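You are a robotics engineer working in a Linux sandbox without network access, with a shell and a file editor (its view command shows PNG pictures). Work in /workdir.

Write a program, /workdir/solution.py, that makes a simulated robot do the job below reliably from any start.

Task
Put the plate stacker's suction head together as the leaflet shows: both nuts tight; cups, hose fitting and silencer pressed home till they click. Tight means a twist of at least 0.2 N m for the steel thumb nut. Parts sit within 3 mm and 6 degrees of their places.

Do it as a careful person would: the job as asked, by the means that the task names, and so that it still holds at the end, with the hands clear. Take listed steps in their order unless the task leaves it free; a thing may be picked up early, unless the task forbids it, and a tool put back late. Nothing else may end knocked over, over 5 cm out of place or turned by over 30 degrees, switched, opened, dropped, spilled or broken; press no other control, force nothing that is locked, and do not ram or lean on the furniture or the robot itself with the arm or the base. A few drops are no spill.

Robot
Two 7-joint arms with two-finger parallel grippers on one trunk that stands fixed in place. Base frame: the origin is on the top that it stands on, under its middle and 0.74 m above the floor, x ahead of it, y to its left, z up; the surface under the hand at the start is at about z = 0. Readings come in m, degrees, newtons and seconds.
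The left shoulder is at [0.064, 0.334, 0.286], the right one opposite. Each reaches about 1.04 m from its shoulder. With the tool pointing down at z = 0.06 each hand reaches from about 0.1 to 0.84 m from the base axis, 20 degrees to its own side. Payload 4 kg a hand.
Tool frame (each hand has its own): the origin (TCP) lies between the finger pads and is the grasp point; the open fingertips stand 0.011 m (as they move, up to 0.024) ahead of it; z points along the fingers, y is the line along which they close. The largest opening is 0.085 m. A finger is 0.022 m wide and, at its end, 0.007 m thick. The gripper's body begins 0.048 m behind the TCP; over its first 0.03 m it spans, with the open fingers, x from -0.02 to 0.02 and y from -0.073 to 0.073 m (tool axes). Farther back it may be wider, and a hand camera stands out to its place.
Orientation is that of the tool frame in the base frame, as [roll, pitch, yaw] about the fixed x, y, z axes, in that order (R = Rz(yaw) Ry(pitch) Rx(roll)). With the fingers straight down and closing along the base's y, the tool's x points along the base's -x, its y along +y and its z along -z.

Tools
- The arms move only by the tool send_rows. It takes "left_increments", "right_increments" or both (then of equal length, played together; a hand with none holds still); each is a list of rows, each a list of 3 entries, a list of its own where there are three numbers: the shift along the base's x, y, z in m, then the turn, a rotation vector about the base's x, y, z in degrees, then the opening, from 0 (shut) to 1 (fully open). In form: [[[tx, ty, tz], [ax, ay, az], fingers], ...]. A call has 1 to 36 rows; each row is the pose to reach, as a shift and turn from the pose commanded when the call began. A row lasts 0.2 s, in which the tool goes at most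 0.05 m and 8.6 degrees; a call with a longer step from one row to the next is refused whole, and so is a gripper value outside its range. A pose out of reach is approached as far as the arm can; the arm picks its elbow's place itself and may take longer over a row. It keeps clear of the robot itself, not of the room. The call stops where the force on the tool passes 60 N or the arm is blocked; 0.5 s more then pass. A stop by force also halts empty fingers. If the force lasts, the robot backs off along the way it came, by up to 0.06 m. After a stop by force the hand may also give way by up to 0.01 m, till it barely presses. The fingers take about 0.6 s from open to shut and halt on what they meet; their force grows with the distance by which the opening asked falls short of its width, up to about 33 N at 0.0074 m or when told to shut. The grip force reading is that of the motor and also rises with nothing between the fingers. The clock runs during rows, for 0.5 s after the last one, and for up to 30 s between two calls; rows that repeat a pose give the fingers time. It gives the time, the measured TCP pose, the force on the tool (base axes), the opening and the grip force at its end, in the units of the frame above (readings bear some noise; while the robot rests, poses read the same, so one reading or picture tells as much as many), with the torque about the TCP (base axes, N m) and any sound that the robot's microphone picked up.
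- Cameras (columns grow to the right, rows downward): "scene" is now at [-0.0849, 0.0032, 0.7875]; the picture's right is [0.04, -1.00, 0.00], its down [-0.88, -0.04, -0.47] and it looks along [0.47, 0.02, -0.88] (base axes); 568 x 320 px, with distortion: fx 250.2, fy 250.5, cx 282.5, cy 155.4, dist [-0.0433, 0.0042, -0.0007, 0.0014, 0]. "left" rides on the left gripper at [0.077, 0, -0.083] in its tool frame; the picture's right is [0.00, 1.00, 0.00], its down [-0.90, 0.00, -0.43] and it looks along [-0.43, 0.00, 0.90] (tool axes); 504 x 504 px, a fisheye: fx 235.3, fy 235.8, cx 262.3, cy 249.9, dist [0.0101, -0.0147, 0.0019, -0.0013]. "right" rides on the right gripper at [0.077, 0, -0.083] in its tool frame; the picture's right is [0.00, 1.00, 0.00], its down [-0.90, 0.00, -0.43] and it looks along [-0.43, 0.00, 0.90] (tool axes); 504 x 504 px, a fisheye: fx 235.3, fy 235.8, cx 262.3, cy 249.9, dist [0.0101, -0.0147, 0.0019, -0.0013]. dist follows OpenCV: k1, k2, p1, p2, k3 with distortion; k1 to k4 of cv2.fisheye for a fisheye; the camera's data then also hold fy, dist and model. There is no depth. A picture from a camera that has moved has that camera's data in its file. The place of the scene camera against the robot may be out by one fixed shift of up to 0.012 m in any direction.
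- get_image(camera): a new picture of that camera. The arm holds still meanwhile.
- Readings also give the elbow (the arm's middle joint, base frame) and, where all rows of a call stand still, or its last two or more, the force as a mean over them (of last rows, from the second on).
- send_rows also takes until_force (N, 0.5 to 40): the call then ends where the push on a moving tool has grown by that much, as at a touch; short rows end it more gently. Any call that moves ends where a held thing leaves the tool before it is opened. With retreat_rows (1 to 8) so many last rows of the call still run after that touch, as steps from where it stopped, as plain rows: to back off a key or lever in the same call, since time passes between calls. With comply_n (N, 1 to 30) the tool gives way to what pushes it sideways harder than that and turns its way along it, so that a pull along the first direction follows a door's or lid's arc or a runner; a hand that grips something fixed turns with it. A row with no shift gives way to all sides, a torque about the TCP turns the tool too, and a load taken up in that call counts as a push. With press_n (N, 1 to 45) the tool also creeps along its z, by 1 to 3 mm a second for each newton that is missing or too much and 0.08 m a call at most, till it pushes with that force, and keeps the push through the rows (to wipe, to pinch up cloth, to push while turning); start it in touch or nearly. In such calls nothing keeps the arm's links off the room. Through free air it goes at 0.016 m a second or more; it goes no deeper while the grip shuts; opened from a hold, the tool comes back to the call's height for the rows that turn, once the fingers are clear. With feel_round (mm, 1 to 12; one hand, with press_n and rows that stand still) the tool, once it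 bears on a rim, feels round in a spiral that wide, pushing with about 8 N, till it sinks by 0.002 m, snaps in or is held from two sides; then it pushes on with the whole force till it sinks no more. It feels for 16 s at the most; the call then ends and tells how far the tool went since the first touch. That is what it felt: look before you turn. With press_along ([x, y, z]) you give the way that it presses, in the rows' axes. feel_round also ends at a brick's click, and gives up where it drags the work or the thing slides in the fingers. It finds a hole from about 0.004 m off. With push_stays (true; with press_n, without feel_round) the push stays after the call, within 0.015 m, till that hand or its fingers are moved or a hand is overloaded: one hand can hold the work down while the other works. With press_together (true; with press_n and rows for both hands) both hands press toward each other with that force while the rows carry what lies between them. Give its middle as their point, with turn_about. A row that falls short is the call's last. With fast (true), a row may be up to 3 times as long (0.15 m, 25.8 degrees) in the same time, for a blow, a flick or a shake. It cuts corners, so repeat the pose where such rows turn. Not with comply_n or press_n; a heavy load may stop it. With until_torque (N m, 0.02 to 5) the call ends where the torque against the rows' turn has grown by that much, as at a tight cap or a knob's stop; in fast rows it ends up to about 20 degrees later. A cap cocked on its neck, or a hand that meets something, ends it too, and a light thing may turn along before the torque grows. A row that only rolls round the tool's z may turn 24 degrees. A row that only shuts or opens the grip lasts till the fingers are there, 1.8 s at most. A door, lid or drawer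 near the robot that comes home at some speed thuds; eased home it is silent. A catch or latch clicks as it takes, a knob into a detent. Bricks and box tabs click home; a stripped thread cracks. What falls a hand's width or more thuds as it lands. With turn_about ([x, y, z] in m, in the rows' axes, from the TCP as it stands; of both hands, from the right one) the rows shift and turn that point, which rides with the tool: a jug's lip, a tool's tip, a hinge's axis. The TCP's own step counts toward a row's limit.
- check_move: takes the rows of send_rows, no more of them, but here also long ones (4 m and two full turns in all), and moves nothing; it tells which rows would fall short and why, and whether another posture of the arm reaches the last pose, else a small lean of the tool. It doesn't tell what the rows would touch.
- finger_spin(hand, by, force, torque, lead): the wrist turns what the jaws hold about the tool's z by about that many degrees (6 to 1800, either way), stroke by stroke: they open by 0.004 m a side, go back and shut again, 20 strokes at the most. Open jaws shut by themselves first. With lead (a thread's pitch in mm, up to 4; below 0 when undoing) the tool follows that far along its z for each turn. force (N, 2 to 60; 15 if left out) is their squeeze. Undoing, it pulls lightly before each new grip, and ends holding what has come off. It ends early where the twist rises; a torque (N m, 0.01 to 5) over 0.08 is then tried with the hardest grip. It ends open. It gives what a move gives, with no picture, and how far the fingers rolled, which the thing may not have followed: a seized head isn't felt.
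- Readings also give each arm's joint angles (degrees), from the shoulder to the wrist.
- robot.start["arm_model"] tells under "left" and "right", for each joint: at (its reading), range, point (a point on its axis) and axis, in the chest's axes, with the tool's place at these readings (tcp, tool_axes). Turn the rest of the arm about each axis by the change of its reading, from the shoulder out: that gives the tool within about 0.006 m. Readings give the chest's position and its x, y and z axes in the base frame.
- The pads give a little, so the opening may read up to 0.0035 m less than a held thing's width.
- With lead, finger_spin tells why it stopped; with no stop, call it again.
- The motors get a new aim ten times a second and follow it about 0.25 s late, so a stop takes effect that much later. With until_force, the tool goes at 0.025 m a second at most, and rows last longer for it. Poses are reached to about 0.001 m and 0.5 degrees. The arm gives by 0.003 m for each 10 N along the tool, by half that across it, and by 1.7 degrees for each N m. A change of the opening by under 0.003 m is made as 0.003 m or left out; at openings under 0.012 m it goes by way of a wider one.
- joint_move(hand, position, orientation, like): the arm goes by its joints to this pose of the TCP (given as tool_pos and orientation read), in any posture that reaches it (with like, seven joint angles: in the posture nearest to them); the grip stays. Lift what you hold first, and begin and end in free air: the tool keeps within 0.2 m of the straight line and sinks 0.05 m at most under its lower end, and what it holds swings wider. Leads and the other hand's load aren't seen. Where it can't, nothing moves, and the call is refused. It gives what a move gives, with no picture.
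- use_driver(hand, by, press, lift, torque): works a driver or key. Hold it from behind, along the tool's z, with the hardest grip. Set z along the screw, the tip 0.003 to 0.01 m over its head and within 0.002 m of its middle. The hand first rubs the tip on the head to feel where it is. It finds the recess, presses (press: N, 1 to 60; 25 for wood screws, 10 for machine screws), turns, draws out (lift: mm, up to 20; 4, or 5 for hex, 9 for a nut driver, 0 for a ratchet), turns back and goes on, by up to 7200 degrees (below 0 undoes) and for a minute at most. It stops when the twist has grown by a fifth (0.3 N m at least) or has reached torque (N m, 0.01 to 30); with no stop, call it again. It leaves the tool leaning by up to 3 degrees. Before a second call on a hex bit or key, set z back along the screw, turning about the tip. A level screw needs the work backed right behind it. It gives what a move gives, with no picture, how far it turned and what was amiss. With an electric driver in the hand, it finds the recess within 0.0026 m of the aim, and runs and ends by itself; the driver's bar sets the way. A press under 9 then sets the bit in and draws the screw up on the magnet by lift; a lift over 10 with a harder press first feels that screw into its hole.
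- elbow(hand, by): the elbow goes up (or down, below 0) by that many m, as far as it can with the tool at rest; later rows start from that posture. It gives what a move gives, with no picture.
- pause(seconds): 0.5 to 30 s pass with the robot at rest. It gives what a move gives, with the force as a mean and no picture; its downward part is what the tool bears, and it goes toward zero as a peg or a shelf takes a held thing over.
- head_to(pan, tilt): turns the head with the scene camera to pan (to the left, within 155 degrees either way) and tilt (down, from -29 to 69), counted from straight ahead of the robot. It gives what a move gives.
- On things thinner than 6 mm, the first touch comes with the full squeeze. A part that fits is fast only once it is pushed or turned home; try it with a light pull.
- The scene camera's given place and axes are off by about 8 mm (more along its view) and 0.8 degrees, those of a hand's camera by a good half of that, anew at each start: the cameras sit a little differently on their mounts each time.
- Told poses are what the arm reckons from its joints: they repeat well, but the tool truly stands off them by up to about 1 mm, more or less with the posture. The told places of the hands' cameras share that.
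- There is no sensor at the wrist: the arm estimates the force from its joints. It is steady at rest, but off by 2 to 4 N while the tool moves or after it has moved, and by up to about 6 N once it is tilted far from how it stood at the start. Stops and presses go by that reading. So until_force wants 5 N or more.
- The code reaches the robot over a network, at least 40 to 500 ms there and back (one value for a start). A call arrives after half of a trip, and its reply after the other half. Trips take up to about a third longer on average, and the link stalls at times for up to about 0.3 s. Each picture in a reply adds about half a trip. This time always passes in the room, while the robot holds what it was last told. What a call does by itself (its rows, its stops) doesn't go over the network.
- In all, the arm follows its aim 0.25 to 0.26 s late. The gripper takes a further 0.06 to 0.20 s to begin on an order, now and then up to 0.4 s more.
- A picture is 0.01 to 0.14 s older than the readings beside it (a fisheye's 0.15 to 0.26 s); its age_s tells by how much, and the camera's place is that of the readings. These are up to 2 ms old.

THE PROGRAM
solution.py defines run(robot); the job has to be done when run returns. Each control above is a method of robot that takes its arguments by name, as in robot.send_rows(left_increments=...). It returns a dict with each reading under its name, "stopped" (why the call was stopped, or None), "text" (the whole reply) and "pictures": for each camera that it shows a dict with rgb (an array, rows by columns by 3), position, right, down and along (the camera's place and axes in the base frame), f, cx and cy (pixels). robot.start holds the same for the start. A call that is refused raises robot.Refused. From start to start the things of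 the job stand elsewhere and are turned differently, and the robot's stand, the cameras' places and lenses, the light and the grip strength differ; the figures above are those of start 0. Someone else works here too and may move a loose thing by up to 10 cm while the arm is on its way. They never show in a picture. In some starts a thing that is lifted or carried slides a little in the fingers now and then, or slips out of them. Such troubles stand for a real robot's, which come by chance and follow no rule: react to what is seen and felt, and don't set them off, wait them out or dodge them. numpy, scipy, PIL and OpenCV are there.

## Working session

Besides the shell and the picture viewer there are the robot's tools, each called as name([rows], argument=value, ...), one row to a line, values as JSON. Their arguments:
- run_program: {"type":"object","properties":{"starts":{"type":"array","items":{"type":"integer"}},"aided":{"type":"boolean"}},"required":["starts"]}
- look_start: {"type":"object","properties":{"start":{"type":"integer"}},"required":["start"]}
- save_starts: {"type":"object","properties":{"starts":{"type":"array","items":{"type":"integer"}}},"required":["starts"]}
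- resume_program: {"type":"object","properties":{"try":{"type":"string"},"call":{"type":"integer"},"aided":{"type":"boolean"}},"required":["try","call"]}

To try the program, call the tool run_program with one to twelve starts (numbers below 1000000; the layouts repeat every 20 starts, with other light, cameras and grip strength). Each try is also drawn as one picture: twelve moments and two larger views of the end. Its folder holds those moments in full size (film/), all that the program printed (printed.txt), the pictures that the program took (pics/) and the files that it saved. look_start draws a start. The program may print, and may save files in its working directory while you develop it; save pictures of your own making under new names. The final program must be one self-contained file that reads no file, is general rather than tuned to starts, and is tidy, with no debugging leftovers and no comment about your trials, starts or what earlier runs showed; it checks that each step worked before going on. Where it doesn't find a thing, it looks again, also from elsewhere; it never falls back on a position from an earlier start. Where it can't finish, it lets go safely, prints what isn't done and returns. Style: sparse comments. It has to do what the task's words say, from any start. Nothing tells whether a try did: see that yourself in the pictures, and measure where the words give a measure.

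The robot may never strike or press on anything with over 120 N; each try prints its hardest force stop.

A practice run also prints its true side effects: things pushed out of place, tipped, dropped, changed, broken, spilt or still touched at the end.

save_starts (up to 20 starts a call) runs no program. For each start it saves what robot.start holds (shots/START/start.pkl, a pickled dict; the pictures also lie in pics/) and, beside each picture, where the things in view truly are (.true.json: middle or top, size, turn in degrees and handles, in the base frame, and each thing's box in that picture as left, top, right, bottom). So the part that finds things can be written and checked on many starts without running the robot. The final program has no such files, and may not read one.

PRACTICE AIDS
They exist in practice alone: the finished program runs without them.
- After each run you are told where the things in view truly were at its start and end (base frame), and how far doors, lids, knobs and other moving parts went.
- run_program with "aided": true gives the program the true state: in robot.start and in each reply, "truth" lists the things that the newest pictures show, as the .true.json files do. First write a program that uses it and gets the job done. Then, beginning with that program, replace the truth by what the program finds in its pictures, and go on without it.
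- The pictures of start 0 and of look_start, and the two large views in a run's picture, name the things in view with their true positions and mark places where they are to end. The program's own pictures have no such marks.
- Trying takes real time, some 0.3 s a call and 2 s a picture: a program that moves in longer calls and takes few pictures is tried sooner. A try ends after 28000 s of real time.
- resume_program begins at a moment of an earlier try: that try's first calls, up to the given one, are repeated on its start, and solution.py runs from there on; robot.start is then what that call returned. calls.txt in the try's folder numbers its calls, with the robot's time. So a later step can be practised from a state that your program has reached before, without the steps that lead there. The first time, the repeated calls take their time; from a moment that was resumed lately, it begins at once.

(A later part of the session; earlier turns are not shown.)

run_program(starts=[0,1,2,4,5,7,9,10,11,13,15,18], aided=true)

```text
start 0: the program ran to its end; ended at 872 s after 306 calls; force stops 0; side effects: none; picture: runs/021_start0/film.png
truly, at the start (base frame, m): guide bush middle [0.324, 0.254, 0.009], turned -140.0 degrees; plunger stem middle [0.294, 0.203, 0.039], turned -90.0 degrees; guide bush middle [0.381, -0.035, 0.016], turned 134.0 degrees; plunger stem middle [0.294, 0.161, 0.039], turned -90.0 degrees; guide bush middle [0.136, 0.034, 0.016], turned 156.0 degrees; plunger stem middle [0.294, 0.119, 0.039], turned -90.0 degrees; guide bush middle [0.277, 0.301, 0.016], turned -57.0 degrees; plunger stem middle [0.294, 0.077, 0.039], turned -90.0 degrees; dust filter middle [0.406, -0.159, 0.019], turned 51.0 degrees; keeper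 plate middle [0.39, 0.12, 0.015], turned -90.0 degrees; suction cup middle [0.248, -0.357, 0.031], turned -90.0 degrees; suction cup middle [0.248, -0.399, 0.031], turned -90.0 degrees; suction cup middle [0.248, -0.441, 0.031], turned -90.0 degrees; suction cup middle [0.248, -0.483, 0.031], turned -90.0 degrees; steel thumb nut middle [0.116, -0.448, 0.008], turned -152.0 degrees; steel thumb nut middle [0.402, -0.34, 0.008], turned -108.0 degrees
truly, at the end (base frame, m): guide bush middle [0.134, 0.157, 0.016], turned -104.0 degrees; plunger stem middle [0.294, 0.203, 0.039], turned -90.0 degrees; guide bush middle [0.308, -0.104, 0.045], turned 119.0 degrees; plunger stem middle [0.294, 0.161, 0.039], turned -90.0 degrees; guide bush middle [0.308, -0.175, 0.045], turned 111.0 degrees; plunger stem middle [0.294, 0.119, 0.039], turned -90.0 degrees; guide bush middle [0.273, -0.104, 0.045], turned -27.0 degrees; plunger stem middle [0.294, 0.077, 0.039], turned -90.0 degrees; dust filter middle [0.29, -0.139, 0.047], turned 73.0 degrees; keeper plate middle [0.39, 0.12, 0.015], turned -90.0 degrees; suction cup middle [0.248, -0.357, 0.031], turned -90.0 degrees; suction cup middle [0.248, -0.399, 0.031], turned -90.0 degrees; suction cup middle [0.248, -0.441, 0.031], turned -90.0 degrees; suction cup middle [0.248, -0.483, 0.031], turned -90.0 degrees; steel thumb nut middle [0.116, -0.448, 0.008], turned -152.0 degrees; steel thumb nut middle [0.402, -0.34, 0.008], turned -108.0 degrees
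Stopped: the guide bush could not be fitted.
Not done: guide bush, plunger stem, plunger stem, plunger stem, plunger stem, keeper plate, thumb nut, thumb nut, suction cup, suction cup, suction cup, suction cup, hose fitting, silencer. | t 872 calls 306 real 1022 cpu 256
lost ['guide bush']

start 1: the program ran to its end; ended at 3054 s after 1203 calls; force stops 0; side effects: none; picture: runs/021_start1/film.png
truly, at the start (base frame, m): guide bush middle [0.112, 0.015, 0.016], turned -148.0 degrees; plunger stem middle [0.294, 0.103, 0.039], turned -90.0 degrees; guide bush middle [0.166, -0.242, 0.016], turned 144.0 degrees; plunger stem middle [0.294, 0.061, 0.039], turned -90.0 degrees; guide bush middle [0.248, 0.175, 0.016], turned -37.0 degrees; plunger stem middle [0.294, 0.019, 0.039], turned -90.0 degrees; guide bush middle [0.387, -0.179, 0.016], turned -23.0 degrees; plunger stem middle [0.294, -0.023, 0.039], turned -90.0 degrees; dust filter middle [0.471, -0.493, 0.019], turned -94.0 degrees; keeper plate middle [0.39, 0.02, 0.015], turned -90.0 degrees; suction cup middle [0.26, -0.455, 0.031], turned -96.0 degrees; suction cup middle [0.248, -0.499, 0.031], turned -90.0 degrees; suction cup middle [0.248, -0.541, 0.031], turned -90.0 degrees; suction cup middle [0.248, -0.583, 0.031], turned -90.0 degrees; steel thumb nut middle [0.484, -0.419, 0.008], turned -74.0 degrees; steel thumb nut middle [0.276, -0.666, 0.008], turned 83.0 degrees
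truly, at the end (base frame, m): plunger stem middle [0.294, 0.061, 0.039], turned -89.0 degrees; keeper plate middle [0.29, -0.241, 0.069], turned -90.0 degrees; suction cup middle [0.307, -0.204, 0.102], turned 10.0 degrees; suction cup middle [0.273, -0.275, 0.084], turned 29.0 degrees; suction cup middle [0.307, -0.276, 0.102], turned -90.0 degrees; suction cup middle [0.274, -0.204, 0.102], turned 0.0 degrees; steel thumb nut middle [0.29, -0.162, 0.08], turned -94.0 degrees; steel thumb nut middle [0.29, -0.318, 0.08], turned 131.0 degrees; hose fitting middle [0.29, -0.121, 0.058], turned -113.0 degrees; silencer middle [0.29, -0.359, 0.062], turned -29.0 degrees; small positive plate middle [0.305, 0.727, 0.058], turned 90.0 degrees; red bus bar middle [0.21, 0.78, 0.008], turned -90.0 degrees; small positive plate middle [0.305, 0.764, 0.058], turned -90.0 degrees
silencer: it slipped out of the fingers
The suction head is assembled. | t 3054 calls 1202 real 2818 cpu 459
lost ['plunger stem', 'suction cup']

start 2: the program ran to its end; ended at 932 s after 456 calls; force stops 0; side effects: none; picture: runs/021_start2/film.png
truly, at the start (base frame, m): guide bush middle [0.337, 0.045, 0.024], turned -88.0 degrees; plunger stem middle [0.294, 0.403, 0.039], turned -90.0 degrees; guide bush middle [0.381, 0.147, 0.016], turned -7.0 degrees; plunger stem middle [0.294, 0.361, 0.039], turned -90.0 degrees; guide bush middle [0.072, 0.227, 0.016], turned 50.0 degrees; plunger stem middle [0.294, 0.319, 0.039], turned -90.0 degrees; guide bush middle [0.181, 0.236, 0.016], turned 77.0 degrees; plunger stem middle [0.294, 0.277, 0.039], turned -90.0 degrees; dust filter middle [0.144, -0.224, 0.019], turned 153.0 degrees; keeper plate middle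 [0.39, 0.32, 0.015], turned -90.0 degrees; suction cup middle [0.248, -0.157, 0.031], turned -90.0 degrees; suction cup middle [0.248, -0.199, 0.031], turned -90.0 degrees; suction cup middle [0.248, -0.241, 0.031], turned -90.0 degrees; suction cup middle [0.264, -0.284, 0.031], turned -91.0 degrees; steel thumb nut middle [0.444, -0.254, 0.008], turned -159.0 degrees; steel thumb nut middle [0.09, -0.234, 0.008], turned 47.0 degrees
truly, at the end (base frame, m): guide bush middle [0.308, 0.096, 0.045], turned -72.0 degrees; plunger stem middle [0.272, 0.096, 0.068], turned 150.0 degrees; guide bush middle [0.307, 0.023, 0.045], turned -53.0 degrees; plunger stem middle [0.308, 0.023, 0.068], turned -135.0 degrees; guide bush middle [0.273, 0.024, 0.045], turned 125.0 degrees; plunger stem middle [0.273, 0.024, 0.068], turned 23.0 degrees; guide bush middle [0.272, 0.097, 0.045], turned 67.0 degrees; plunger stem middle [0.308, 0.096, 0.068], turned -66.0 degrees; dust filter middle [0.29, 0.06, 0.047], turned -139.0 degrees; keeper plate middle [0.425, 0.148, 0.003], turned -118.0 degrees; suction cup middle [0.248, -0.157, 0.031], turned -90.0 degrees; suction cup middle [0.248, -0.199, 0.031], turned -90.0 degrees; suction cup middle [0.248, -0.241, 0.031], turned -90.0 degrees; suction cup middle [0.264, -0.284, 0.031], turned -91.0 degrees; steel thumb nut middle [0.444, -0.254, 0.008], turned -159.0 degrees; steel thumb nut middle [0.09, -0.234, 0.008], turned 47.0 degrees
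Stopped: the keeper plate could not be fitted.
Not done: keeper plate, thumb nut, thumb nut, suction cup, suction cup, suction cup, suction cup, hose fitting, silencer. | t 932 calls 456 real 1111 cpu 179
lost ['keeper plate']

start 4: the program ran to its end; ended at 1795 s after 739 calls; force stops 0; side effects: none; picture: runs/021_start4/film.png
truly, at the start (base frame, m): guide bush middle [0.303, 0.217, 0.013], turned -135.0 degrees; plunger stem middle [0.294, 0.403, 0.039], turned -90.0 degrees; guide bush middle [0.174, 0.126, 0.016], turned -122.0 degrees; plunger stem middle [0.294, 0.361, 0.039], turned -90.0 degrees; guide bush middle [0.39, 0.161, 0.016], turned 34.0 degrees; plunger stem middle [0.294, 0.319, 0.039], turned -90.0 degrees; guide bush middle [0.39, 0.485, 0.016], turned -122.0 degrees; plunger stem middle [0.294, 0.277, 0.039], turned -90.0 degrees; dust filter middle [0.356, -0.125, 0.019], turned 102.0 degrees; keeper plate middle [0.39, 0.32, 0.015], turned -90.0 degrees; suction cup middle [0.248, -0.157, 0.031], turned -90.0 degrees; suction cup middle [0.248, -0.199, 0.031], turned -90.0 degrees; suction cup middle [0.248, -0.241, 0.031], turned -90.0 degrees; suction cup middle [0.248, -0.283, 0.031], turned -90.0 degrees; steel thumb nut middle [0.497, -0.232, 0.008], turned -168.0 degrees; steel thumb nut middle [0.184, -0.004, 0.008], turned -33.0 degrees
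truly, at the end (base frame, m): plunger stem middle [0.273, 0.024, 0.068], turned -135.0 degrees; plunger stem middle [0.273, 0.096, 0.068], turned -90.0 degrees; plunger stem middle [0.307, 0.024, 0.068], turned -45.0 degrees; guide bush middle [0.273, 0.024, 0.045], turned -167.0 degrees; dust filter middle [0.49, -0.002, 0.011], turned 90.0 degrees; keeper plate middle [0.29, 0.061, 0.07], turned -90.0 degrees; suction cup middle [0.307, 0.024, 0.102], turned -15.0 degrees; suction cup middle [0.307, 0.096, 0.102], turned -90.0 degrees; suction cup middle [0.273, 0.096, 0.102], turned -45.0 degrees; suction cup middle [0.273, 0.024, 0.102], turned -120.0 degrees; steel thumb nut middle [0.399, -0.212, 0.012], turned 60.0 degrees; steel thumb nut middle [0.29, 0.138, 0.08], turned -14.0 degrees; hose fitting middle [0.29, 0.179, 0.058], turned 8.0 degrees; silencer middle [0.29, -0.059, 0.062], turned -45.0 degrees
hose fitting: it slipped out of the fingers
The suction head is assembled. | t 1794 calls 738 real 1764 cpu 248
lost ['dust filter', 'thumb nut']

start 5: the program ran to its end; ended at 1709 s after 598 calls; force stops 0; side effects: none; picture: runs/021_start5/film.png
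truly, at the start (base frame, m): guide bush middle [0.189, 0.161, 0.016], turned -175.0 degrees; plunger stem middle [0.294, 0.403, 0.039], turned -90.0 degrees; guide bush middle [0.332, 0.464, 0.016], turned 125.0 degrees; plunger stem middle [0.294, 0.361, 0.039], turned -90.0 degrees; guide bush middle [0.373, 0.122, 0.016], turned -31.0 degrees; plunger stem middle [0.294, 0.319, 0.039], turned -90.0 degrees; guide bush middle [0.379, 0.191, 0.016], turned 37.0 degrees; plunger stem middle [0.294, 0.277, 0.039], turned -90.0 degrees; dust filter middle [0.482, -0.187, 0.019], turned 21.0 degrees; keeper plate middle [0.39, 0.32, 0.015], turned -90.0 degrees; suction cup middle [0.248, -0.157, 0.031], turned -90.0 degrees; suction cup middle [0.248, -0.199, 0.031], turned -90.0 degrees; suction cup middle [0.248, -0.241, 0.031], turned -90.0 degrees; suction cup middle [0.248, -0.283, 0.031], turned -90.0 degrees; steel thumb nut middle [0.478, 0.073, 0.008], turned -40.0 degrees; steel thumb nut middle [0.406, -0.027, 0.008], turned -64.0 degrees
truly, at the end (base frame, m): guide bush middle [0.307, 0.024, 0.045], turned -38.0 degrees; plunger stem middle [0.273, 0.096, 0.068], turned -105.0 degrees; guide bush middle [0.306, 0.097, 0.045], turned 23.0 degrees; plunger stem middle [0.307, 0.024, 0.068], turned -45.0 degrees; plunger stem middle [0.307, 0.097, 0.068], turned -105.0 degrees; keeper plate middle [0.29, 0.061, 0.069], turned -90.0 degrees; suction cup middle [0.307, 0.097, 0.102], turned -45.0 degrees; suction cup middle [0.307, 0.024, 0.102], turned -45.0 degrees; suction cup middle [0.273, 0.096, 0.102], turned -135.0 degrees; suction cup middle [0.273, 0.024, 0.102], turned -45.0 degrees; steel thumb nut middle [0.29, -0.018, 0.08], turned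 -110.0 degrees; steel thumb nut middle [0.29, 0.138, 0.08], turned -118.0 degrees; hose fitting middle [0.29, 0.179, 0.058], turned 67.0 degrees; silencer middle [0.29, -0.059, 0.062], turned 151.0 degrees
silencer: it slipped out of the fingers
The suction head is assembled. | t 1709 calls 597 real 1622 cpu 118
lost None

start 7: the program ran to its end; ended at 2757 s after 1036 calls; force stops 0; side effects: none; picture: runs/021_start7/film.png
truly, at the start (base frame, m): guide bush middle [0.12, -0.14, 0.009], turned 109.0 degrees; plunger stem middle [0.194, 0.103, 0.039], turned -90.0 degrees; guide bush middle [-0.005, -0.084, 0.016], turned 87.0 degrees; plunger stem middle [0.194, 0.061, 0.039], turned -90.0 degrees; guide bush middle [0.141, -0.219, 0.024], turned -82.0 degrees; plunger stem middle [0.194, 0.019, 0.039], turned -90.0 degrees; guide bush middle [0.054, -0.195, 0.016], turned -111.0 degrees; plunger stem middle [0.194, -0.023, 0.039], turned -90.0 degrees; dust filter middle [0.324, -0.168, 0.019], turned 149.0 degrees; keeper plate middle [0.29, 0.02, 0.015], turned -90.0 degrees; suction cup middle [0.166, -0.455, 0.031], turned -92.0 degrees; suction cup middle [0.148, -0.499, 0.031], turned -90.0 degrees; suction cup middle [0.148, -0.541, 0.031], turned -90.0 degrees; suction cup middle [0.162, -0.586, 0.031], turned -86.0 degrees; steel thumb nut middle [-0.009, -0.229, 0.008], turned 27.0 degrees; steel thumb nut middle [0.059, -0.588, 0.008], turned -114.0 degrees
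truly, at the end (base frame, m): plunger stem middle [0.194, 0.103, 0.039], turned -92.0 degrees; plunger stem middle [0.208, -0.204, 0.068], turned -122.0 degrees; keeper plate middle [0.19, -0.239, 0.069], turned -90.0 degrees; suction cup middle [0.208, -0.204, 0.102], turned 143.0 degrees; suction cup middle [0.207, -0.276, 0.102], turned -147.0 degrees; suction cup middle [0.172, -0.203, 0.102], turned 104.0 degrees; suction cup middle [0.173, -0.277, 0.084], turned 15.0 degrees; steel thumb nut middle [0.19, -0.162, 0.08], turned 3.0 degrees; steel thumb nut middle [0.19, -0.318, 0.08], turned -139.0 degrees; hose fitting middle [0.19, -0.121, 0.058], turned 112.0 degrees; silencer middle [0.19, -0.359, 0.062], turned -60.0 degrees; red bus bar middle [0.11, 0.78, 0.008], turned -90.0 degrees
hose fitting: it slipped out of the fingers
The suction head is assembled. | t 2757 calls 1032 real 2558 cpu 265
lost ['plunger stem', 'suction cup']

start 9: the program ran to its end; ended at 1892 s after 625 calls; force stops 0; side effects: none; picture: runs/021_start9/film.png
truly, at the start (base frame, m): guide bush middle [0.14, -0.097, 0.016], turned 140.0 degrees; plunger stem middle [0.294, 0.153, 0.039], turned -90.0 degrees; guide bush middle [0.457, -0.05, 0.016], turned -79.0 degrees; plunger stem middle [0.294, 0.111, 0.039], turned -90.0 degrees; guide bush middle [0.181, 0.022, 0.016], turned -90.0 degrees; plunger stem middle [0.294, 0.069, 0.039], turned -90.0 degrees; guide bush middle [0.135, 0.093, 0.016], turned -84.0 degrees; plunger stem middle [0.294, 0.027, 0.039], turned -90.0 degrees; dust filter middle [0.331, -0.597, 0.019], turned -136.0 degrees; keeper plate middle [0.39, 0.07, 0.015], turned -90.0 degrees; suction cup middle [0.248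, -0.407, 0.031], turned -90.0 degrees; suction cup middle [0.248, -0.449, 0.031], turned -90.0 degrees; suction cup middle [0.248, -0.491, 0.031], turned -90.0 degrees; suction cup middle [0.248, -0.533, 0.031], turned -90.0 degrees; steel thumb nut middle [0.448, -0.502, 0.008], turned -111.0 degrees; steel thumb nut middle [0.408, -0.343, 0.008], turned 25.0 degrees
truly, at the end (base frame, m): guide bush middle [0.307, -0.154, 0.045], turned 128.0 degrees; guide bush middle [0.307, -0.226, 0.045], turned -93.0 degrees; plunger stem middle [0.273, -0.153, 0.068], turned -150.0 degrees; plunger stem middle [0.307, -0.227, 0.068], turned -150.0 degrees; plunger stem middle [0.307, -0.154, 0.068], turned -104.0 degrees; keeper plate middle [0.289, -0.19, 0.069], turned -90.0 degrees; suction cup middle [0.307, -0.154, 0.102], turned -151.0 degrees; suction cup middle [0.307, -0.227, 0.102], turned 44.0 degrees; suction cup middle [0.273, -0.153, 0.102], turned 30.0 degrees; suction cup middle [0.273, -0.226, 0.102], turned -90.0 degrees; steel thumb nut middle [0.29, -0.268, 0.08], turned -127.0 degrees; steel thumb nut middle [0.29, -0.112, 0.08], turned 52.0 degrees; hose fitting middle [0.29, -0.071, 0.058], turned 158.0 degrees; silencer middle [0.29, -0.309, 0.062], turned 151.0 degrees
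silencer: it slipped out of the fingers
The suction head is assembled. | t 1892 calls 622 real 1763 cpu 151
lost None

start 10: the program ran to its end; ended at 1136 s after 552 calls; force stops 0; side effects: none; picture: runs/021_start10/film.png
truly, at the start (base frame, m): guide bush middle [0.038, 0.249, 0.016], turned -35.0 degrees; plunger stem middle [0.244, 0.253, 0.039], turned -90.0 degrees; guide bush middle [0.35, -0.007, 0.016], turned -96.0 degrees; plunger stem middle [0.244, 0.211, 0.039], turned -90.0 degrees; guide bush middle [0.433, 0.01, 0.016], turned -39.0 degrees; plunger stem middle [0.244, 0.169, 0.039], turned -90.0 degrees; guide bush middle [0.347, -0.059, 0.016], turned 100.0 degrees; plunger stem middle [0.244, 0.127, 0.039], turned -90.0 degrees; dust filter middle [0.435, -0.233, 0.019], turned -154.0 degrees; keeper plate middle [0.34, 0.17, 0.015], turned -90.0 degrees; suction cup middle [0.198, -0.307, 0.031], turned -90.0 degrees; suction cup middle [0.198, -0.349, 0.031], turned -90.0 degrees; suction cup middle [0.198, -0.391, 0.031], turned -90.0 degrees; suction cup middle [0.198, -0.433, 0.031], turned -90.0 degrees; steel thumb nut middle [0.102, -0.247, 0.008], turned -8.0 degrees; steel thumb nut middle [0.367, -0.12, 0.008], turned -133.0 degrees
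truly, at the end (base frame, m): guide bush middle [0.223, -0.126, 0.045], turned 89.0 degrees; plunger stem middle [0.256, 0.069, 0.025], turned -141.0 degrees; guide bush middle [0.257, -0.127, 0.045], turned -82.0 degrees; plunger stem middle [0.257, -0.126, 0.068], turned -137.0 degrees; guide bush middle [0.223, -0.054, 0.045], turned 37.0 degrees; plunger stem middle [0.257, -0.053, 0.068], turned -75.0 degrees; guide bush middle [0.257, -0.053, 0.045], turned 71.0 degrees; plunger stem middle [0.245, 0.127, 0.039], turned -91.0 degrees; dust filter middle [0.24, -0.09, 0.047], turned -74.0 degrees; keeper plate middle [0.338, 0.17, 0.015], turned -90.0 degrees; suction cup middle [0.198, -0.307, 0.031], turned -90.0 degrees; suction cup middle [0.198, -0.349, 0.031], turned -90.0 degrees; suction cup middle [0.198, -0.391, 0.031], turned -90.0 degrees; suction cup middle [0.198, -0.433, 0.031], turned -90.0 degrees; steel thumb nut middle [0.102, -0.247, 0.008], turned -8.0 degrees; steel thumb nut middle [0.367, -0.12, 0.008], turned -133.0 degrees
Stopped: DEV: not found.
Not done: keeper plate, thumb nut, thumb nut, suction cup, suction cup, suction cup, suction cup, hose fitting, silencer. | t 1136 calls 551 real 1157 cpu 158
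lost ['plunger stem', 'plunger stem', 'keeper plate']

start 11: the program ran to its end; ended at 2190 s after 838 calls; force stops 0; side effects: none; picture: runs/021_start11/film.png
truly, at the start (base frame, m): guide bush middle [0.058, 0.255, 0.016], turned 179.0 degrees; plunger stem middle [0.244, 0.353, 0.039], turned -90.0 degrees; guide bush middle [0.309, 0.05, 0.009], turned -88.0 degrees; plunger stem middle [0.244, 0.311, 0.039], turned -90.0 degrees; guide bush middle [0.143, 0.12, 0.016], turned -44.0 degrees; plunger stem middle [0.244, 0.269, 0.039], turned -90.0 degrees; guide bush middle [0.42, 0.114, 0.016], turned -135.0 degrees; plunger stem middle [0.244, 0.227, 0.039], turned -90.0 degrees; dust filter middle [0.049, -0.245, 0.019], turned -127.0 degrees; keeper plate middle [0.34, 0.27, 0.015], turned -90.0 degrees; suction cup middle [0.198, -0.207, 0.031], turned -90.0 degrees; suction cup middle [0.198, -0.249, 0.031], turned -90.0 degrees; suction cup middle [0.198, -0.291, 0.031], turned -90.0 degrees; suction cup middle [0.198, -0.333, 0.031], turned -90.0 degrees; steel thumb nut middle [0.392, -0.012, 0.008], turned 166.0 degrees; steel thumb nut middle [0.403, -0.338, 0.008], turned -130.0 degrees
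truly, at the end (base frame, m): guide bush middle [0.257, -0.026, 0.045], turned -21.0 degrees; plunger stem middle [0.257, -0.026, 0.068], turned -148.0 degrees; plunger stem middle [0.257, 0.046, 0.068], turned -134.0 degrees; keeper plate middle [0.239, 0.009, 0.069], turned -90.0 degrees; suction cup middle [0.257, 0.046, 0.102], turned -46.0 degrees; suction cup middle [0.257, -0.026, 0.102], turned -98.0 degrees; suction cup middle [0.223, 0.046, 0.102], turned -30.0 degrees; suction cup middle [0.223, -0.026, 0.102], turned -105.0 degrees; steel thumb nut middle [0.24, 0.088, 0.08], turned 142.0 degrees; steel thumb nut middle [0.24, -0.068, 0.08], turned 27.0 degrees; hose fitting middle [0.24, 0.129, 0.058], turned 60.0 degrees; silencer middle [0.24, -0.109, 0.062], turned 3.0 degrees
silencer: it slipped out of the fingers
The suction head is assembled. | t 2190 calls 838 real 2034 cpu 178
lost None

start 13: the program ran to its end; ended at 2570 s after 1076 calls; force stops 0; side effects: none; picture: runs/021_start13/film.png
truly, at the start (base frame, m): guide bush middle [0.486, 0.18, 0.016], turned -75.0 degrees; plunger stem middle [0.294, 0.303, 0.039], turned -90.0 degrees; guide bush middle [0.411, -0.094, 0.016], turned -79.0 degrees; plunger stem middle [0.294, 0.261, 0.039], turned -90.0 degrees; guide bush middle [0.321, 0.376, 0.016], turned 103.0 degrees; plunger stem middle [0.294, 0.219, 0.039], turned -90.0 degrees; guide bush middle [0.133, 0.259, 0.016], turned -148.0 degrees; plunger stem middle [0.294, 0.177, 0.039], turned -90.0 degrees; dust filter middle [0.333, -0.5, 0.019], turned 23.0 degrees; keeper plate middle [0.39, 0.22, 0.015], turned -90.0 degrees; suction cup middle [0.248, -0.257, 0.031], turned -90.0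 degrees; suction cup middle [0.248, -0.299, 0.031], turned -90.0 degrees; suction cup middle [0.248, -0.341, 0.031], turned -90.0 degrees; suction cup middle [0.248, -0.383, 0.031], turned -90.0 degrees; steel thumb nut middle [0.196, -0.167, 0.008], turned -33.0 degrees; steel thumb nut middle [0.384, -0.221, 0.008], turned -112.0 degrees
truly, at the end (base frame, m): plunger stem middle [0.307, -0.076, 0.068], turned -135.0 degrees; plunger stem middle [0.273, -0.005, 0.068], turned -15.0 degrees; plunger stem middle [0.308, -0.004, 0.068], turned -89.0 degrees; plunger stem middle [0.305, 0.031, 0.06], turned -30.0 degrees; keeper plate middle [0.29, -0.041, 0.07], turned -90.0 degrees; suction cup middle [0.308, -0.004, 0.102], turned -120.0 degrees; suction cup middle [0.307, -0.076, 0.102], turned -105.0 degrees; suction cup middle [0.273, -0.005, 0.102], turned -45.0 degrees; suction cup middle [0.275, -0.075, 0.084], turned -75.0 degrees; steel thumb nut middle [0.29, 0.038, 0.08], turned -38.0 degrees; steel thumb nut middle [0.29, -0.118, 0.08], turned -12.0 degrees; hose fitting middle [0.29, 0.079, 0.058], turned -52.0 degrees; silencer middle [0.29, -0.159, 0.062], turned -120.0 degrees
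hose fitting: it slipped out of the fingers
The suction head is assembled. | t 2570 calls 1073 real 2428 cpu 310
lost ['plunger stem', 'suction cup']

start 15: the program ran to its end; ended at 2377 s after 885 calls; force stops 0; side effects: none; picture: runs/021_start15/film.png
truly, at the start (base frame, m): guide bush middle [0.296, 0.362, 0.016], turned -100.0 degrees; plunger stem middle [0.244, 0.253, 0.039], turned -90.0 degrees; guide bush middle [0.436, 0.161, 0.016], turned 174.0 degrees; plunger stem middle [0.244, 0.211, 0.039], turned -90.0 degrees; guide bush middle [0.319, -0.019, 0.016], turned -127.0 degrees; plunger stem middle [0.244, 0.169, 0.039], turned -90.0 degrees; guide bush middle [0.357, -0.147, 0.016], turned -21.0 degrees; plunger stem middle [0.244, 0.127, 0.039], turned -90.0 degrees; dust filter middle [0.377, -0.236, 0.019], turned -179.0 degrees; keeper plate middle [0.34, 0.17, 0.015], turned -90.0 degrees; suction cup middle [0.198, -0.307, 0.031], turned -90.0 degrees; suction cup middle [0.198, -0.349, 0.031], turned -90.0 degrees; suction cup middle [0.198, -0.391, 0.031], turned -90.0 degrees; suction cup middle [0.198, -0.433, 0.031], turned -90.0 degrees; steel thumb nut middle [0.078, -0.249, 0.008], turned 123.0 degrees; steel thumb nut middle [0.388, -0.393, 0.008], turned 174.0 degrees
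truly, at the end (base frame, m): plunger stem middle [0.223, -0.054, 0.068], turned -46.0 degrees; plunger stem middle [0.223, -0.126, 0.068], turned -118.0 degrees; guide bush middle [0.257, -0.055, 0.045], turned -112.0 degrees; plunger stem middle [0.257, -0.126, 0.068], turned -75.0 degrees; guide bush middle [0.257, -0.125, 0.045], turned -23.0 degrees; plunger stem middle [0.257, -0.055, 0.068], turned -135.0 degrees; keeper plate middle [0.24, -0.09, 0.069], turned -90.0 degrees; suction cup middle [0.257, -0.055, 0.102], turned -120.0 degrees; suction cup middle [0.257, -0.126, 0.102], turned -105.0 degrees; suction cup middle [0.223, -0.054, 0.102], turned 150.0 degrees; suction cup middle [0.223, -0.126, 0.102], turned 0.0 degrees; steel thumb nut middle [0.24, -0.012, 0.08], turned -78.0 degrees; steel thumb nut middle [0.24, -0.168, 0.08], turned -138.0 degrees; hose fitting middle [0.24, 0.029, 0.058], turned 67.0 degrees; silencer middle [0.24, -0.209, 0.062], turned 119.0 degrees; red bus bar middle [0.16, 0.93, 0.008], turned -90.0 degrees
silencer: it slipped out of the fingers
The suction head is assembled. | t 2377 calls 885 real 2188 cpu 242
lost None

start 18: the program ran to its end; ended at 3758 s after 906 calls; force stops 0; side effects: none; picture: runs/021_start18/film.png
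truly, at the start (base frame, m): guide bush middle [0.057, 0.579, 0.016], turned 154.0 degrees; plunger stem middle [0.244, 0.553, 0.039], turned -90.0 degrees; guide bush middle [0.515, 0.428, 0.016], turned -5.0 degrees; plunger stem middle [0.244, 0.511, 0.039], turned -90.0 degrees; guide bush middle [0.119, 0.219, 0.016], turned -118.0 degrees; plunger stem middle [0.244, 0.469, 0.039], turned -90.0 degrees; guide bush middle [0.114, 0.162, 0.016], turned -18.0 degrees; plunger stem middle [0.244, 0.427, 0.039], turned -90.0 degrees; dust filter middle [0.077, 0.048, 0.019], turned 0.0 degrees; keeper plate middle [0.34, 0.47, 0.015], turned -90.0 degrees; suction cup middle [0.198, -0.007, 0.031], turned -90.0 degrees; suction cup middle [0.198, -0.049, 0.031], turned -90.0 degrees; suction cup middle [0.198, -0.091, 0.031], turned -90.0 degrees; suction cup middle [0.222, -0.135, 0.031], turned -83.0 degrees; steel thumb nut middle [0.117, -0.166, 0.008], turned 21.0 degrees; steel thumb nut middle [0.305, -0.113, 0.008], turned -171.0 degrees
truly, at the end (base frame, m): guide bush middle [0.224, 0.174, 0.045], turned 34.0 degrees; plunger stem middle [0.413, -0.141, 0.008], turned -148.0 degrees; plunger stem middle [0.223, 0.247, 0.068], turned -150.0 degrees; guide bush middle [0.257, 0.246, 0.045], turned -178.0 degrees; plunger stem middle [0.257, 0.246, 0.068], turned -135.0 degrees; guide bush middle [0.256, 0.175, 0.045], turned -31.0 degrees; plunger stem middle [0.257, 0.175, 0.068], turned -135.0 degrees; keeper plate middle [0.24, 0.211, 0.07], turned -90.0 degrees; suction cup middle [0.198, -0.007, 0.031], turned -90.0 degrees; suction cup middle [0.198, -0.049, 0.031], turned -90.0 degrees; suction cup middle [0.198, -0.091, 0.031], turned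 -90.0 degrees; suction cup middle [0.222, -0.135, 0.031], turned -83.0 degrees; steel thumb nut middle [0.389, 0.135, 0.008], turned 128.0 degrees; steel thumb nut middle [0.241, 0.287, 0.08], turned -100.0 degrees; hose fitting middle [0.299, 0.197, 0.014], turned -34.0 degrees; silencer middle [0.348, 0.236, 0.009], turned -51.0 degrees
thumb nut: it did not go in
DEV TIME CAP | t 3758 calls 905 real 3091 cpu 240
lost ['plunger stem']
```

```bash
cd /workdir; ls; wc -l src/*.py dev/*.py
```

```text
build.sh
dev
pics
runs
shots
solution.py
src
start0
    84 src/a_geometry.py
    82 src/b_kinematics.py
   157 src/c_shapes.py
   153 src/d_camera.py
    86 src/e1_station.py
   183 src/e2_parts.py
   309 src/e3_sight.py
    98 src/f_arm.py
   264 src/g_cell.py
   190 src/h_planner.py
   302 src/i_steps.py
    27 dev/base.py
    12 dev/brief.py
    26 dev/colours.py
    69 dev/drop_main.py
     9 dev/fake.py
    62 dev/fit1.py
    14 dev/fit2.py
    16 dev/fit3.py
    18 dev/fit4.py
    48 dev/geo.py
    15 dev/ins.py
    25 dev/kp.py
    78 dev/log_main.py
    15 dev/mont.py
    73 dev/phys2_main.py
    74 dev/phys3_main.py
    63 dev/phys_main.py
    20 dev/plane.py
    23 dev/side.py
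    38 dev/simple.py
    28 dev/survey_main.py
    19 dev/sv.py
    40 dev/t_det.py
    58 dev/t_drop.py
    17 dev/t_f.py
    13 dev/t_g.py
    27 dev/t_hand.py
    10 dev/t_leaf.py
    12 dev/t_map.py
    18 dev/t_plan.py
    26 dev/t_plan2.py
     8 dev/t_rough.py
    18 dev/x_main.py
  2927 total
```

```bash
cd /workdir; cat src/i_steps.py
```

```text
# ---------------------------------------------------------------- the steps of the leaflet

class Seat:
    """Where a part goes, in the station's frame.

    Its foot passes the height rim, comes to rest at stop when it is lowered, and is at home at foot.
    """

    def __init__(self, kind, place, rim, foot, stop=None):
        self.kind, self.home = kind, Pose((*place, foot), about_z(90))
        self.pose = Pose((*place, stop or foot), about_z(90))
        self.depth = rim - self.pose.p[2]
        self.rise = self.depth + 0.03


SEATS = [
    Seat(FILTER, (0, 0), BAR_TOP, 0.028),
    *[Seat(BUSH, place, BAR_TOP, 0.029) for place in BORES],
    *[Seat(STEM, place, 0.061, 0.035) for place in BORES],
    Seat(PLATE, (0, 0), 0.1, PLATE_SEAT),
    *[Seat(NUT, place, STUD_TOP, PLATE_TOP, 0.08) for place in STUDS],
    *[Seat(CUP, place, 0.1, 0.091) for place in BORES],
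    Seat(FITTING, AIR_IN, BAR_TOP, 0.0395),
    Seat(SILENCER, EXHAUST, BAR_TOP, 0.0395),
]
CLICKING = (CUP, FITTING, SILENCER)
PITCH = 1.25
TWIST = 0.45
PLAY = 0.0035
TRIES = 20
PROBES = sorted(((1.4 * (a + b % 2 / 2) * MM, 1.2 * b * MM) for a in range(-4, 5) for b in range(-2, 3)),
                key=lambda probe: np.hypot(probe[0] / 2, probe[1]))[1:25]


class Job(Cell):
    """Takes the parts to their seats one by one, and sorts out what goes wrong on the way."""

    def __init__(self, robot):
        super().__init__(robot)
        self.taken_at, self.attempt, self.doubt = None, Pose(), False

    def begin(self):
        for _ in range(3):
            try:
                return self.survey()
            except Trouble as trouble:
                print(f'survey: {trouble}')
                self.recover()
        raise Trouble('the station could not be measured')

    def fit(self, seat):
        near, self.failed, self.doubt = self.station(seat.pose.p), [], False
        if seat.kind is PLATE:
            self.plate.fixed = False
        for _ in range(TRIES):
            try:
                plan = self.approach(seat, near)
                near = plan.place.part.p
                if plan.aim == 'drag':
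                    self.drag(plan)
                    continue
                self.grip(plan, seat.kind)
                if plan.aim == 'seat':
                    return self.insert(plan, seat)
                self.set_down(plan.arm, plan.place)
                self.doubt = False
            except Trouble as trouble:
                print(f'{seat.kind.name}: {trouble}')
                self.failed.append(self.attempt)
                near = next((arm.pose.p for arm in self.arms if not arm.parked), near)
                self.recover()
                if self.dropped_in(seat, near):
                    return None
        raise Trouble(f'the {seat.kind.name} could not be fitted')

    def recover(self):
        """Lifts the hand clear and puts back what it still holds."""
        self.views = []
        for arm in self.arms:
            with contextlib.suppress(Trouble):
                if not arm.parked:
                    arm.rise(0.04)
                if arm.held:
                    self.set_down(arm, self.taken_at)
            with contextlib.suppress(Trouble):
                if arm.held:
                    arm.descend(arm.goal.shifted(-arm.goal.p[2] * EZ), 6)
                    self.release(arm, arm.width + 0.008 + 2 * arm.held.kind.give)

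    def dropped_in(self, seat, near):
        """Looks over the place of a mishap; where the part is in its seat all the same, it is finished there."""
        part = Part(seat.kind, self.station * seat.home, True)
        view = self.look_at(near * (1, 1, 0), 0.25)
        if view and np.linalg.norm((near - part.middle)[:2]) < 0.06:
            heights = np.arange(0, seat.pose.p[2] - seat.home.p[2] + 0.001, 0.0035)
            if any(shows_at(view, Part(seat.kind, part.pose.shifted(z * EZ)), self.scenery(self.loose())) for z in heights):
                self.parts = [p for p in self.parts if p.fixed or np.linalg.norm((p.middle - part.middle)[:2]) > 0.012]
                with contextlib.suppress(Trouble):
                    if seat.kind is NUT:
                        self.retighten(part)
                    self.push_home(part)
        return part.fixed

    def choose(self, seat, near):
        """A part for the seat and a plan for it. After a mishap, or where it seems out of reach, it gets a second look."""
        self.attempt = Pose()
        self.search(seat.kind, near)
        for part in sorted(self.loose(seat.kind), key=lambda part: self.failures(part) // 2 + np.linalg.norm(part.middle - self.station.p)):
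            self.attempt = Pose(part.middle)
            plan = None if self.failed and not part.sure else Planner(self, part).best(seat)
            if not plan:
                self.look_at(part.middle, 0.2, [view.cam.p for view in self.views[:2]])
                part = self.measured(seat.kind, part.middle)
                plan = Planner(self, part).best(seat)
            if plan:
                return plan, part
            self.parts.remove(part)
        raise Trouble('none was found that can be taken')

    def measured(self, kind, place):
        part = min(self.loose(kind), key=lambda part: np.linalg.norm(part.middle - place), default=None)
        if not part or np.linalg.norm(part.middle - place) > 0.025:
            raise Trouble('it is not where it was seen')
        measure(self.views, part, [other for other in self.loose() if other is not part], self.scenery([part]))
        part.askew |= self.doubt
        return part

    def hover(self, arm, stance):
        self.attempt = stance.tool
        if not arm.held and arm.width > stance.opening + 0.003:
            arm.set_width(stance.opening)
        self.travel(arm, stance.q)
        if not arm.held and arm.width < stance.opening - 0.001:
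            arm.set_width(stance.opening)

    def approach(self, seat, near):
        """Goes over a part, measures it from close by and plans anew."""
        plan, part = self.choose(seat, near)
        for _ in range(3):
            arm = plan.arm
            self.hover(arm, plan.pick)
            self.observe(self.look(arm))
            part = self.measured(seat.kind, part.middle)
            plan = Planner(self, part).best(seat)
            if not plan:
                self.parts.remove(part)
                raise Trouble('there is no way to take it')
            if plan.arm is arm and np.abs(plan.pick.q - arm.q).max() < 0.6:
                break
        self.hover(plan.arm, plan.pick)
        self.parts.remove(part)
        return plan

    def drag(self, plan):
        arm, start, end = plan.arm, plan.pick.tool, plan.place.tool
        arm.line(start.shifted(0.03 * EZ), 0.012)
        if abs(arm.descend(start.shifted(-0.007 * EZ)) - 0.005) > 0.004:
            raise Trouble('the fingertips did not meet its top')
        end = Pose(np.r_[end.p[:2], arm.pose.p[2] - 0.0015], end.R)
        arm.line(end.shifted((start.p - end.p) * (1, 1, 0)))
        arm.line(end, 0.004, until_force=25)
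        arm.rise(HOVER)
        self.views = []

    def grip(self, plan, kind):
        arm, stance, grasp = plan.arm, plan.pick, plan.grasp
        arm.line(stance.tool.shifted(0.03 * EZ), 0.012)
        if arm.descend(stance.tool, 10) > 0.002:
            raise Trouble('the fingers met something on the way down')
        arm.line(stance.tool, hold=1)
        arm.set_width(0)
        if not 0.75 * grasp.width - 0.002 - kind.give < arm.width < grasp.width + 0.003:
            arm.set_width(stance.opening)
            raise Trouble('the fingers did not close on it')
        arm.held, self.taken_at = Part(kind, grasp.tool.inv()), stance
        arm.rise(HOVER)

    def release(self, arm, opening):
        arm.held = None
        arm.set_width(opening)
        arm.rise(HOVER)

    def set_down(self, arm, stance):
        part = Part(arm.held.kind, stance.tool * arm.held.pose, arm.held.sure)
        self.hover(arm, stance)
        arm.line(stance.tool.shifted(0.03 * EZ), 0.012)
        arm.descend(stance.tool.shifted(-0.002 * EZ), 6)
        self.release(arm, stance.opening)
        self.parts.append(part)
        self.views = []

    def insert(self, plan, seat):
        arm, kind, short = plan.arm, seat.kind, plan.grasp.short
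        self.hover(arm, plan.place)
        view = self.look(arm)
        view.robot += [shape.placed(arm.pose) for shape in arm.held.shapes()]
        tool = plan.place.tool.shifted(bar_offset(view, self.station, self.scenery()))
        arm.snapped = False
        left = self.lower(arm, tool, seat.depth - short)
        for force in (12, 18, 24, 30) if kind in CLICKING and not short else ():
            if not arm.snapped:
                arm.press(force)
        if kind is NUT:
            self.tighten(arm)
        self.release(arm, plan.place.opening)
        part = Part(kind, self.station * seat.home, True)
        seen = shows_at(self.look(arm), part, self.scenery())
        if seen and (arm.snapped if kind in CLICKING else left < PLAY):
            part.fixed = True
            self.parts.append(part)
        else:
            self.push_home(part, arm.snapped)

    def lower(self, arm, tool, depth):
        """Lowers the held part; where it bears early it is lifted and tried a little aside. Returns what is left of the way."""
        kind, across = arm.held.kind, unit(tool.R[:, 1] * (1, 1, 0))
        beyond = 0.0055 if kind is NUT else 0.002
        spot = centre = tool.shifted(-beyond * EZ)
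        arm.line(tool.shifted((depth + 0.012) * EZ), 0.01, hold=1)
        left, lowest, probes = arm.descend(spot) - beyond, depth, PROBES
        while left > PLAY and not arm.snapped and (kind is PLATE or depth - left < 0.008):
            if left < lowest - 0.004:
                centre, lowest, probes = spot, left, PROBES
            arm.rise(0.003 if probes else depth)
            if not probes:
                self.doubt = True
                raise Trouble('it did not go in')
            (a, b), *probes = probes
            spot = centre.shifted(a * np.cross(across, EZ) + b * across)
            arm.line(Pose(np.r_[spot.p[:2], arm.goal.p[2]], tool.R), hold=1)
            left = arm.descend(spot, step=0.0015) - beyond
        if left < -PLAY:
            arm.rise(depth + 0.01)
            arm.held = Part(kind, arm.held.pose * Pose(kind.length * EZ, DOWN), True)
            raise Trouble('it is upside down and finds no thread')
        return 0.0 if arm.snapped else left

    def tighten(self, arm):
        """Spins the nut down till the twist has risen twice running. The hand creeps, so it is set back between calls."""
        place, rises = arm.pose.p - 0.001 * EZ, 0
        arm.held = None
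        for _ in range(12):
            reply = arm.call('finger_spin', None, hand=arm.side, by=720, lead=PITCH, torque=TWIST)
            rises = rises + 1 if 'twist' in str(reply['stopped']) else 0
            arm.set_width(NUT.width + 0.012)
            if rises == 2:
                return
            place[2] = max(PLATE_TOP + 0.0055 + fingertip(NUT.width), place[2] - abs(reply['fingers rolled']) / 360 * PITCH * MM)
            arm.line(Pose(place, turn(np.cross(arm.pose.axis, -EZ)) @ arm.pose.R), 0.004)
        raise Trouble('it does not get tight')

    def retighten(self, part):
        arm, stance = self.over(part, Grasp(tool_at(attitude(), 0.006, NUT.width, 0, 0), NUT.width), 0.006)
        if arm.descend(stance.tool) > 0.002:
            raise Trouble('the fingers met something on the way down')
        self.tighten(arm)
        arm.rise(HOVER)

    def over(self, part, grasp, margin):
        """Brings a hand close over a part in its seat."""
        arm, stance = best_hand(self, free_stances(grasp, rolled(part.kind, part.pose), self.scenery(), (margin,)))
        if not stance:
            raise Trouble('its top is out of reach')
        self.hover(arm, stance)
        arm.line(stance.tool.shifted(0.03 * EZ), 0.012)
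        return arm, stance

    def push_home(self, part, clicked=False):
        """Presses on the top of a part in its seat with the shut fingers, and feels whether it is at its height."""
        arm, stance = self.over(part, Grasp(tool_at(attitude(), part.kind.length, 0.0, 0, 0), 0.0), 0.0)
        arm.snapped = clicked or part.kind not in CLICKING
        height = arm.descend(stance.tool.shifted(-0.006 * EZ)) - 0.006
        for force in (14, 22, 30, 38):
            if -PLAY < height and (not arm.snapped or height > 0.002 and force < 20):
                arm.press(force)
                height = arm.pose.p[2] - stance.tool.p[2]
        arm.rise(HOVER + max(0.0, -height))
        if height < -PLAY:
            raise Trouble('it is not in its seat')
        self.parts.append(part)
        if height > 0.0025 or not arm.snapped and height > 0.0008:
            part.pose = part.pose.shifted(height * EZ)
            raise Trouble('it does not go home')
        part.fixed = True


def run(robot):
    job, left = Job(robot), list(SEATS)
    try:
        job.begin()
        while left:
            job.fit(left[0])
            left.pop(0)
    except Trouble as trouble:
        print(f'Stopped: {trouble}.')
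        job.recover()
    for arm in job.arms:
        with contextlib.suppress(Trouble):
            job.park(arm)
    print('Not done: ' + ', '.join(seat.kind.name for seat in left) + '.' if left else 'The suction head is assembled.')
```

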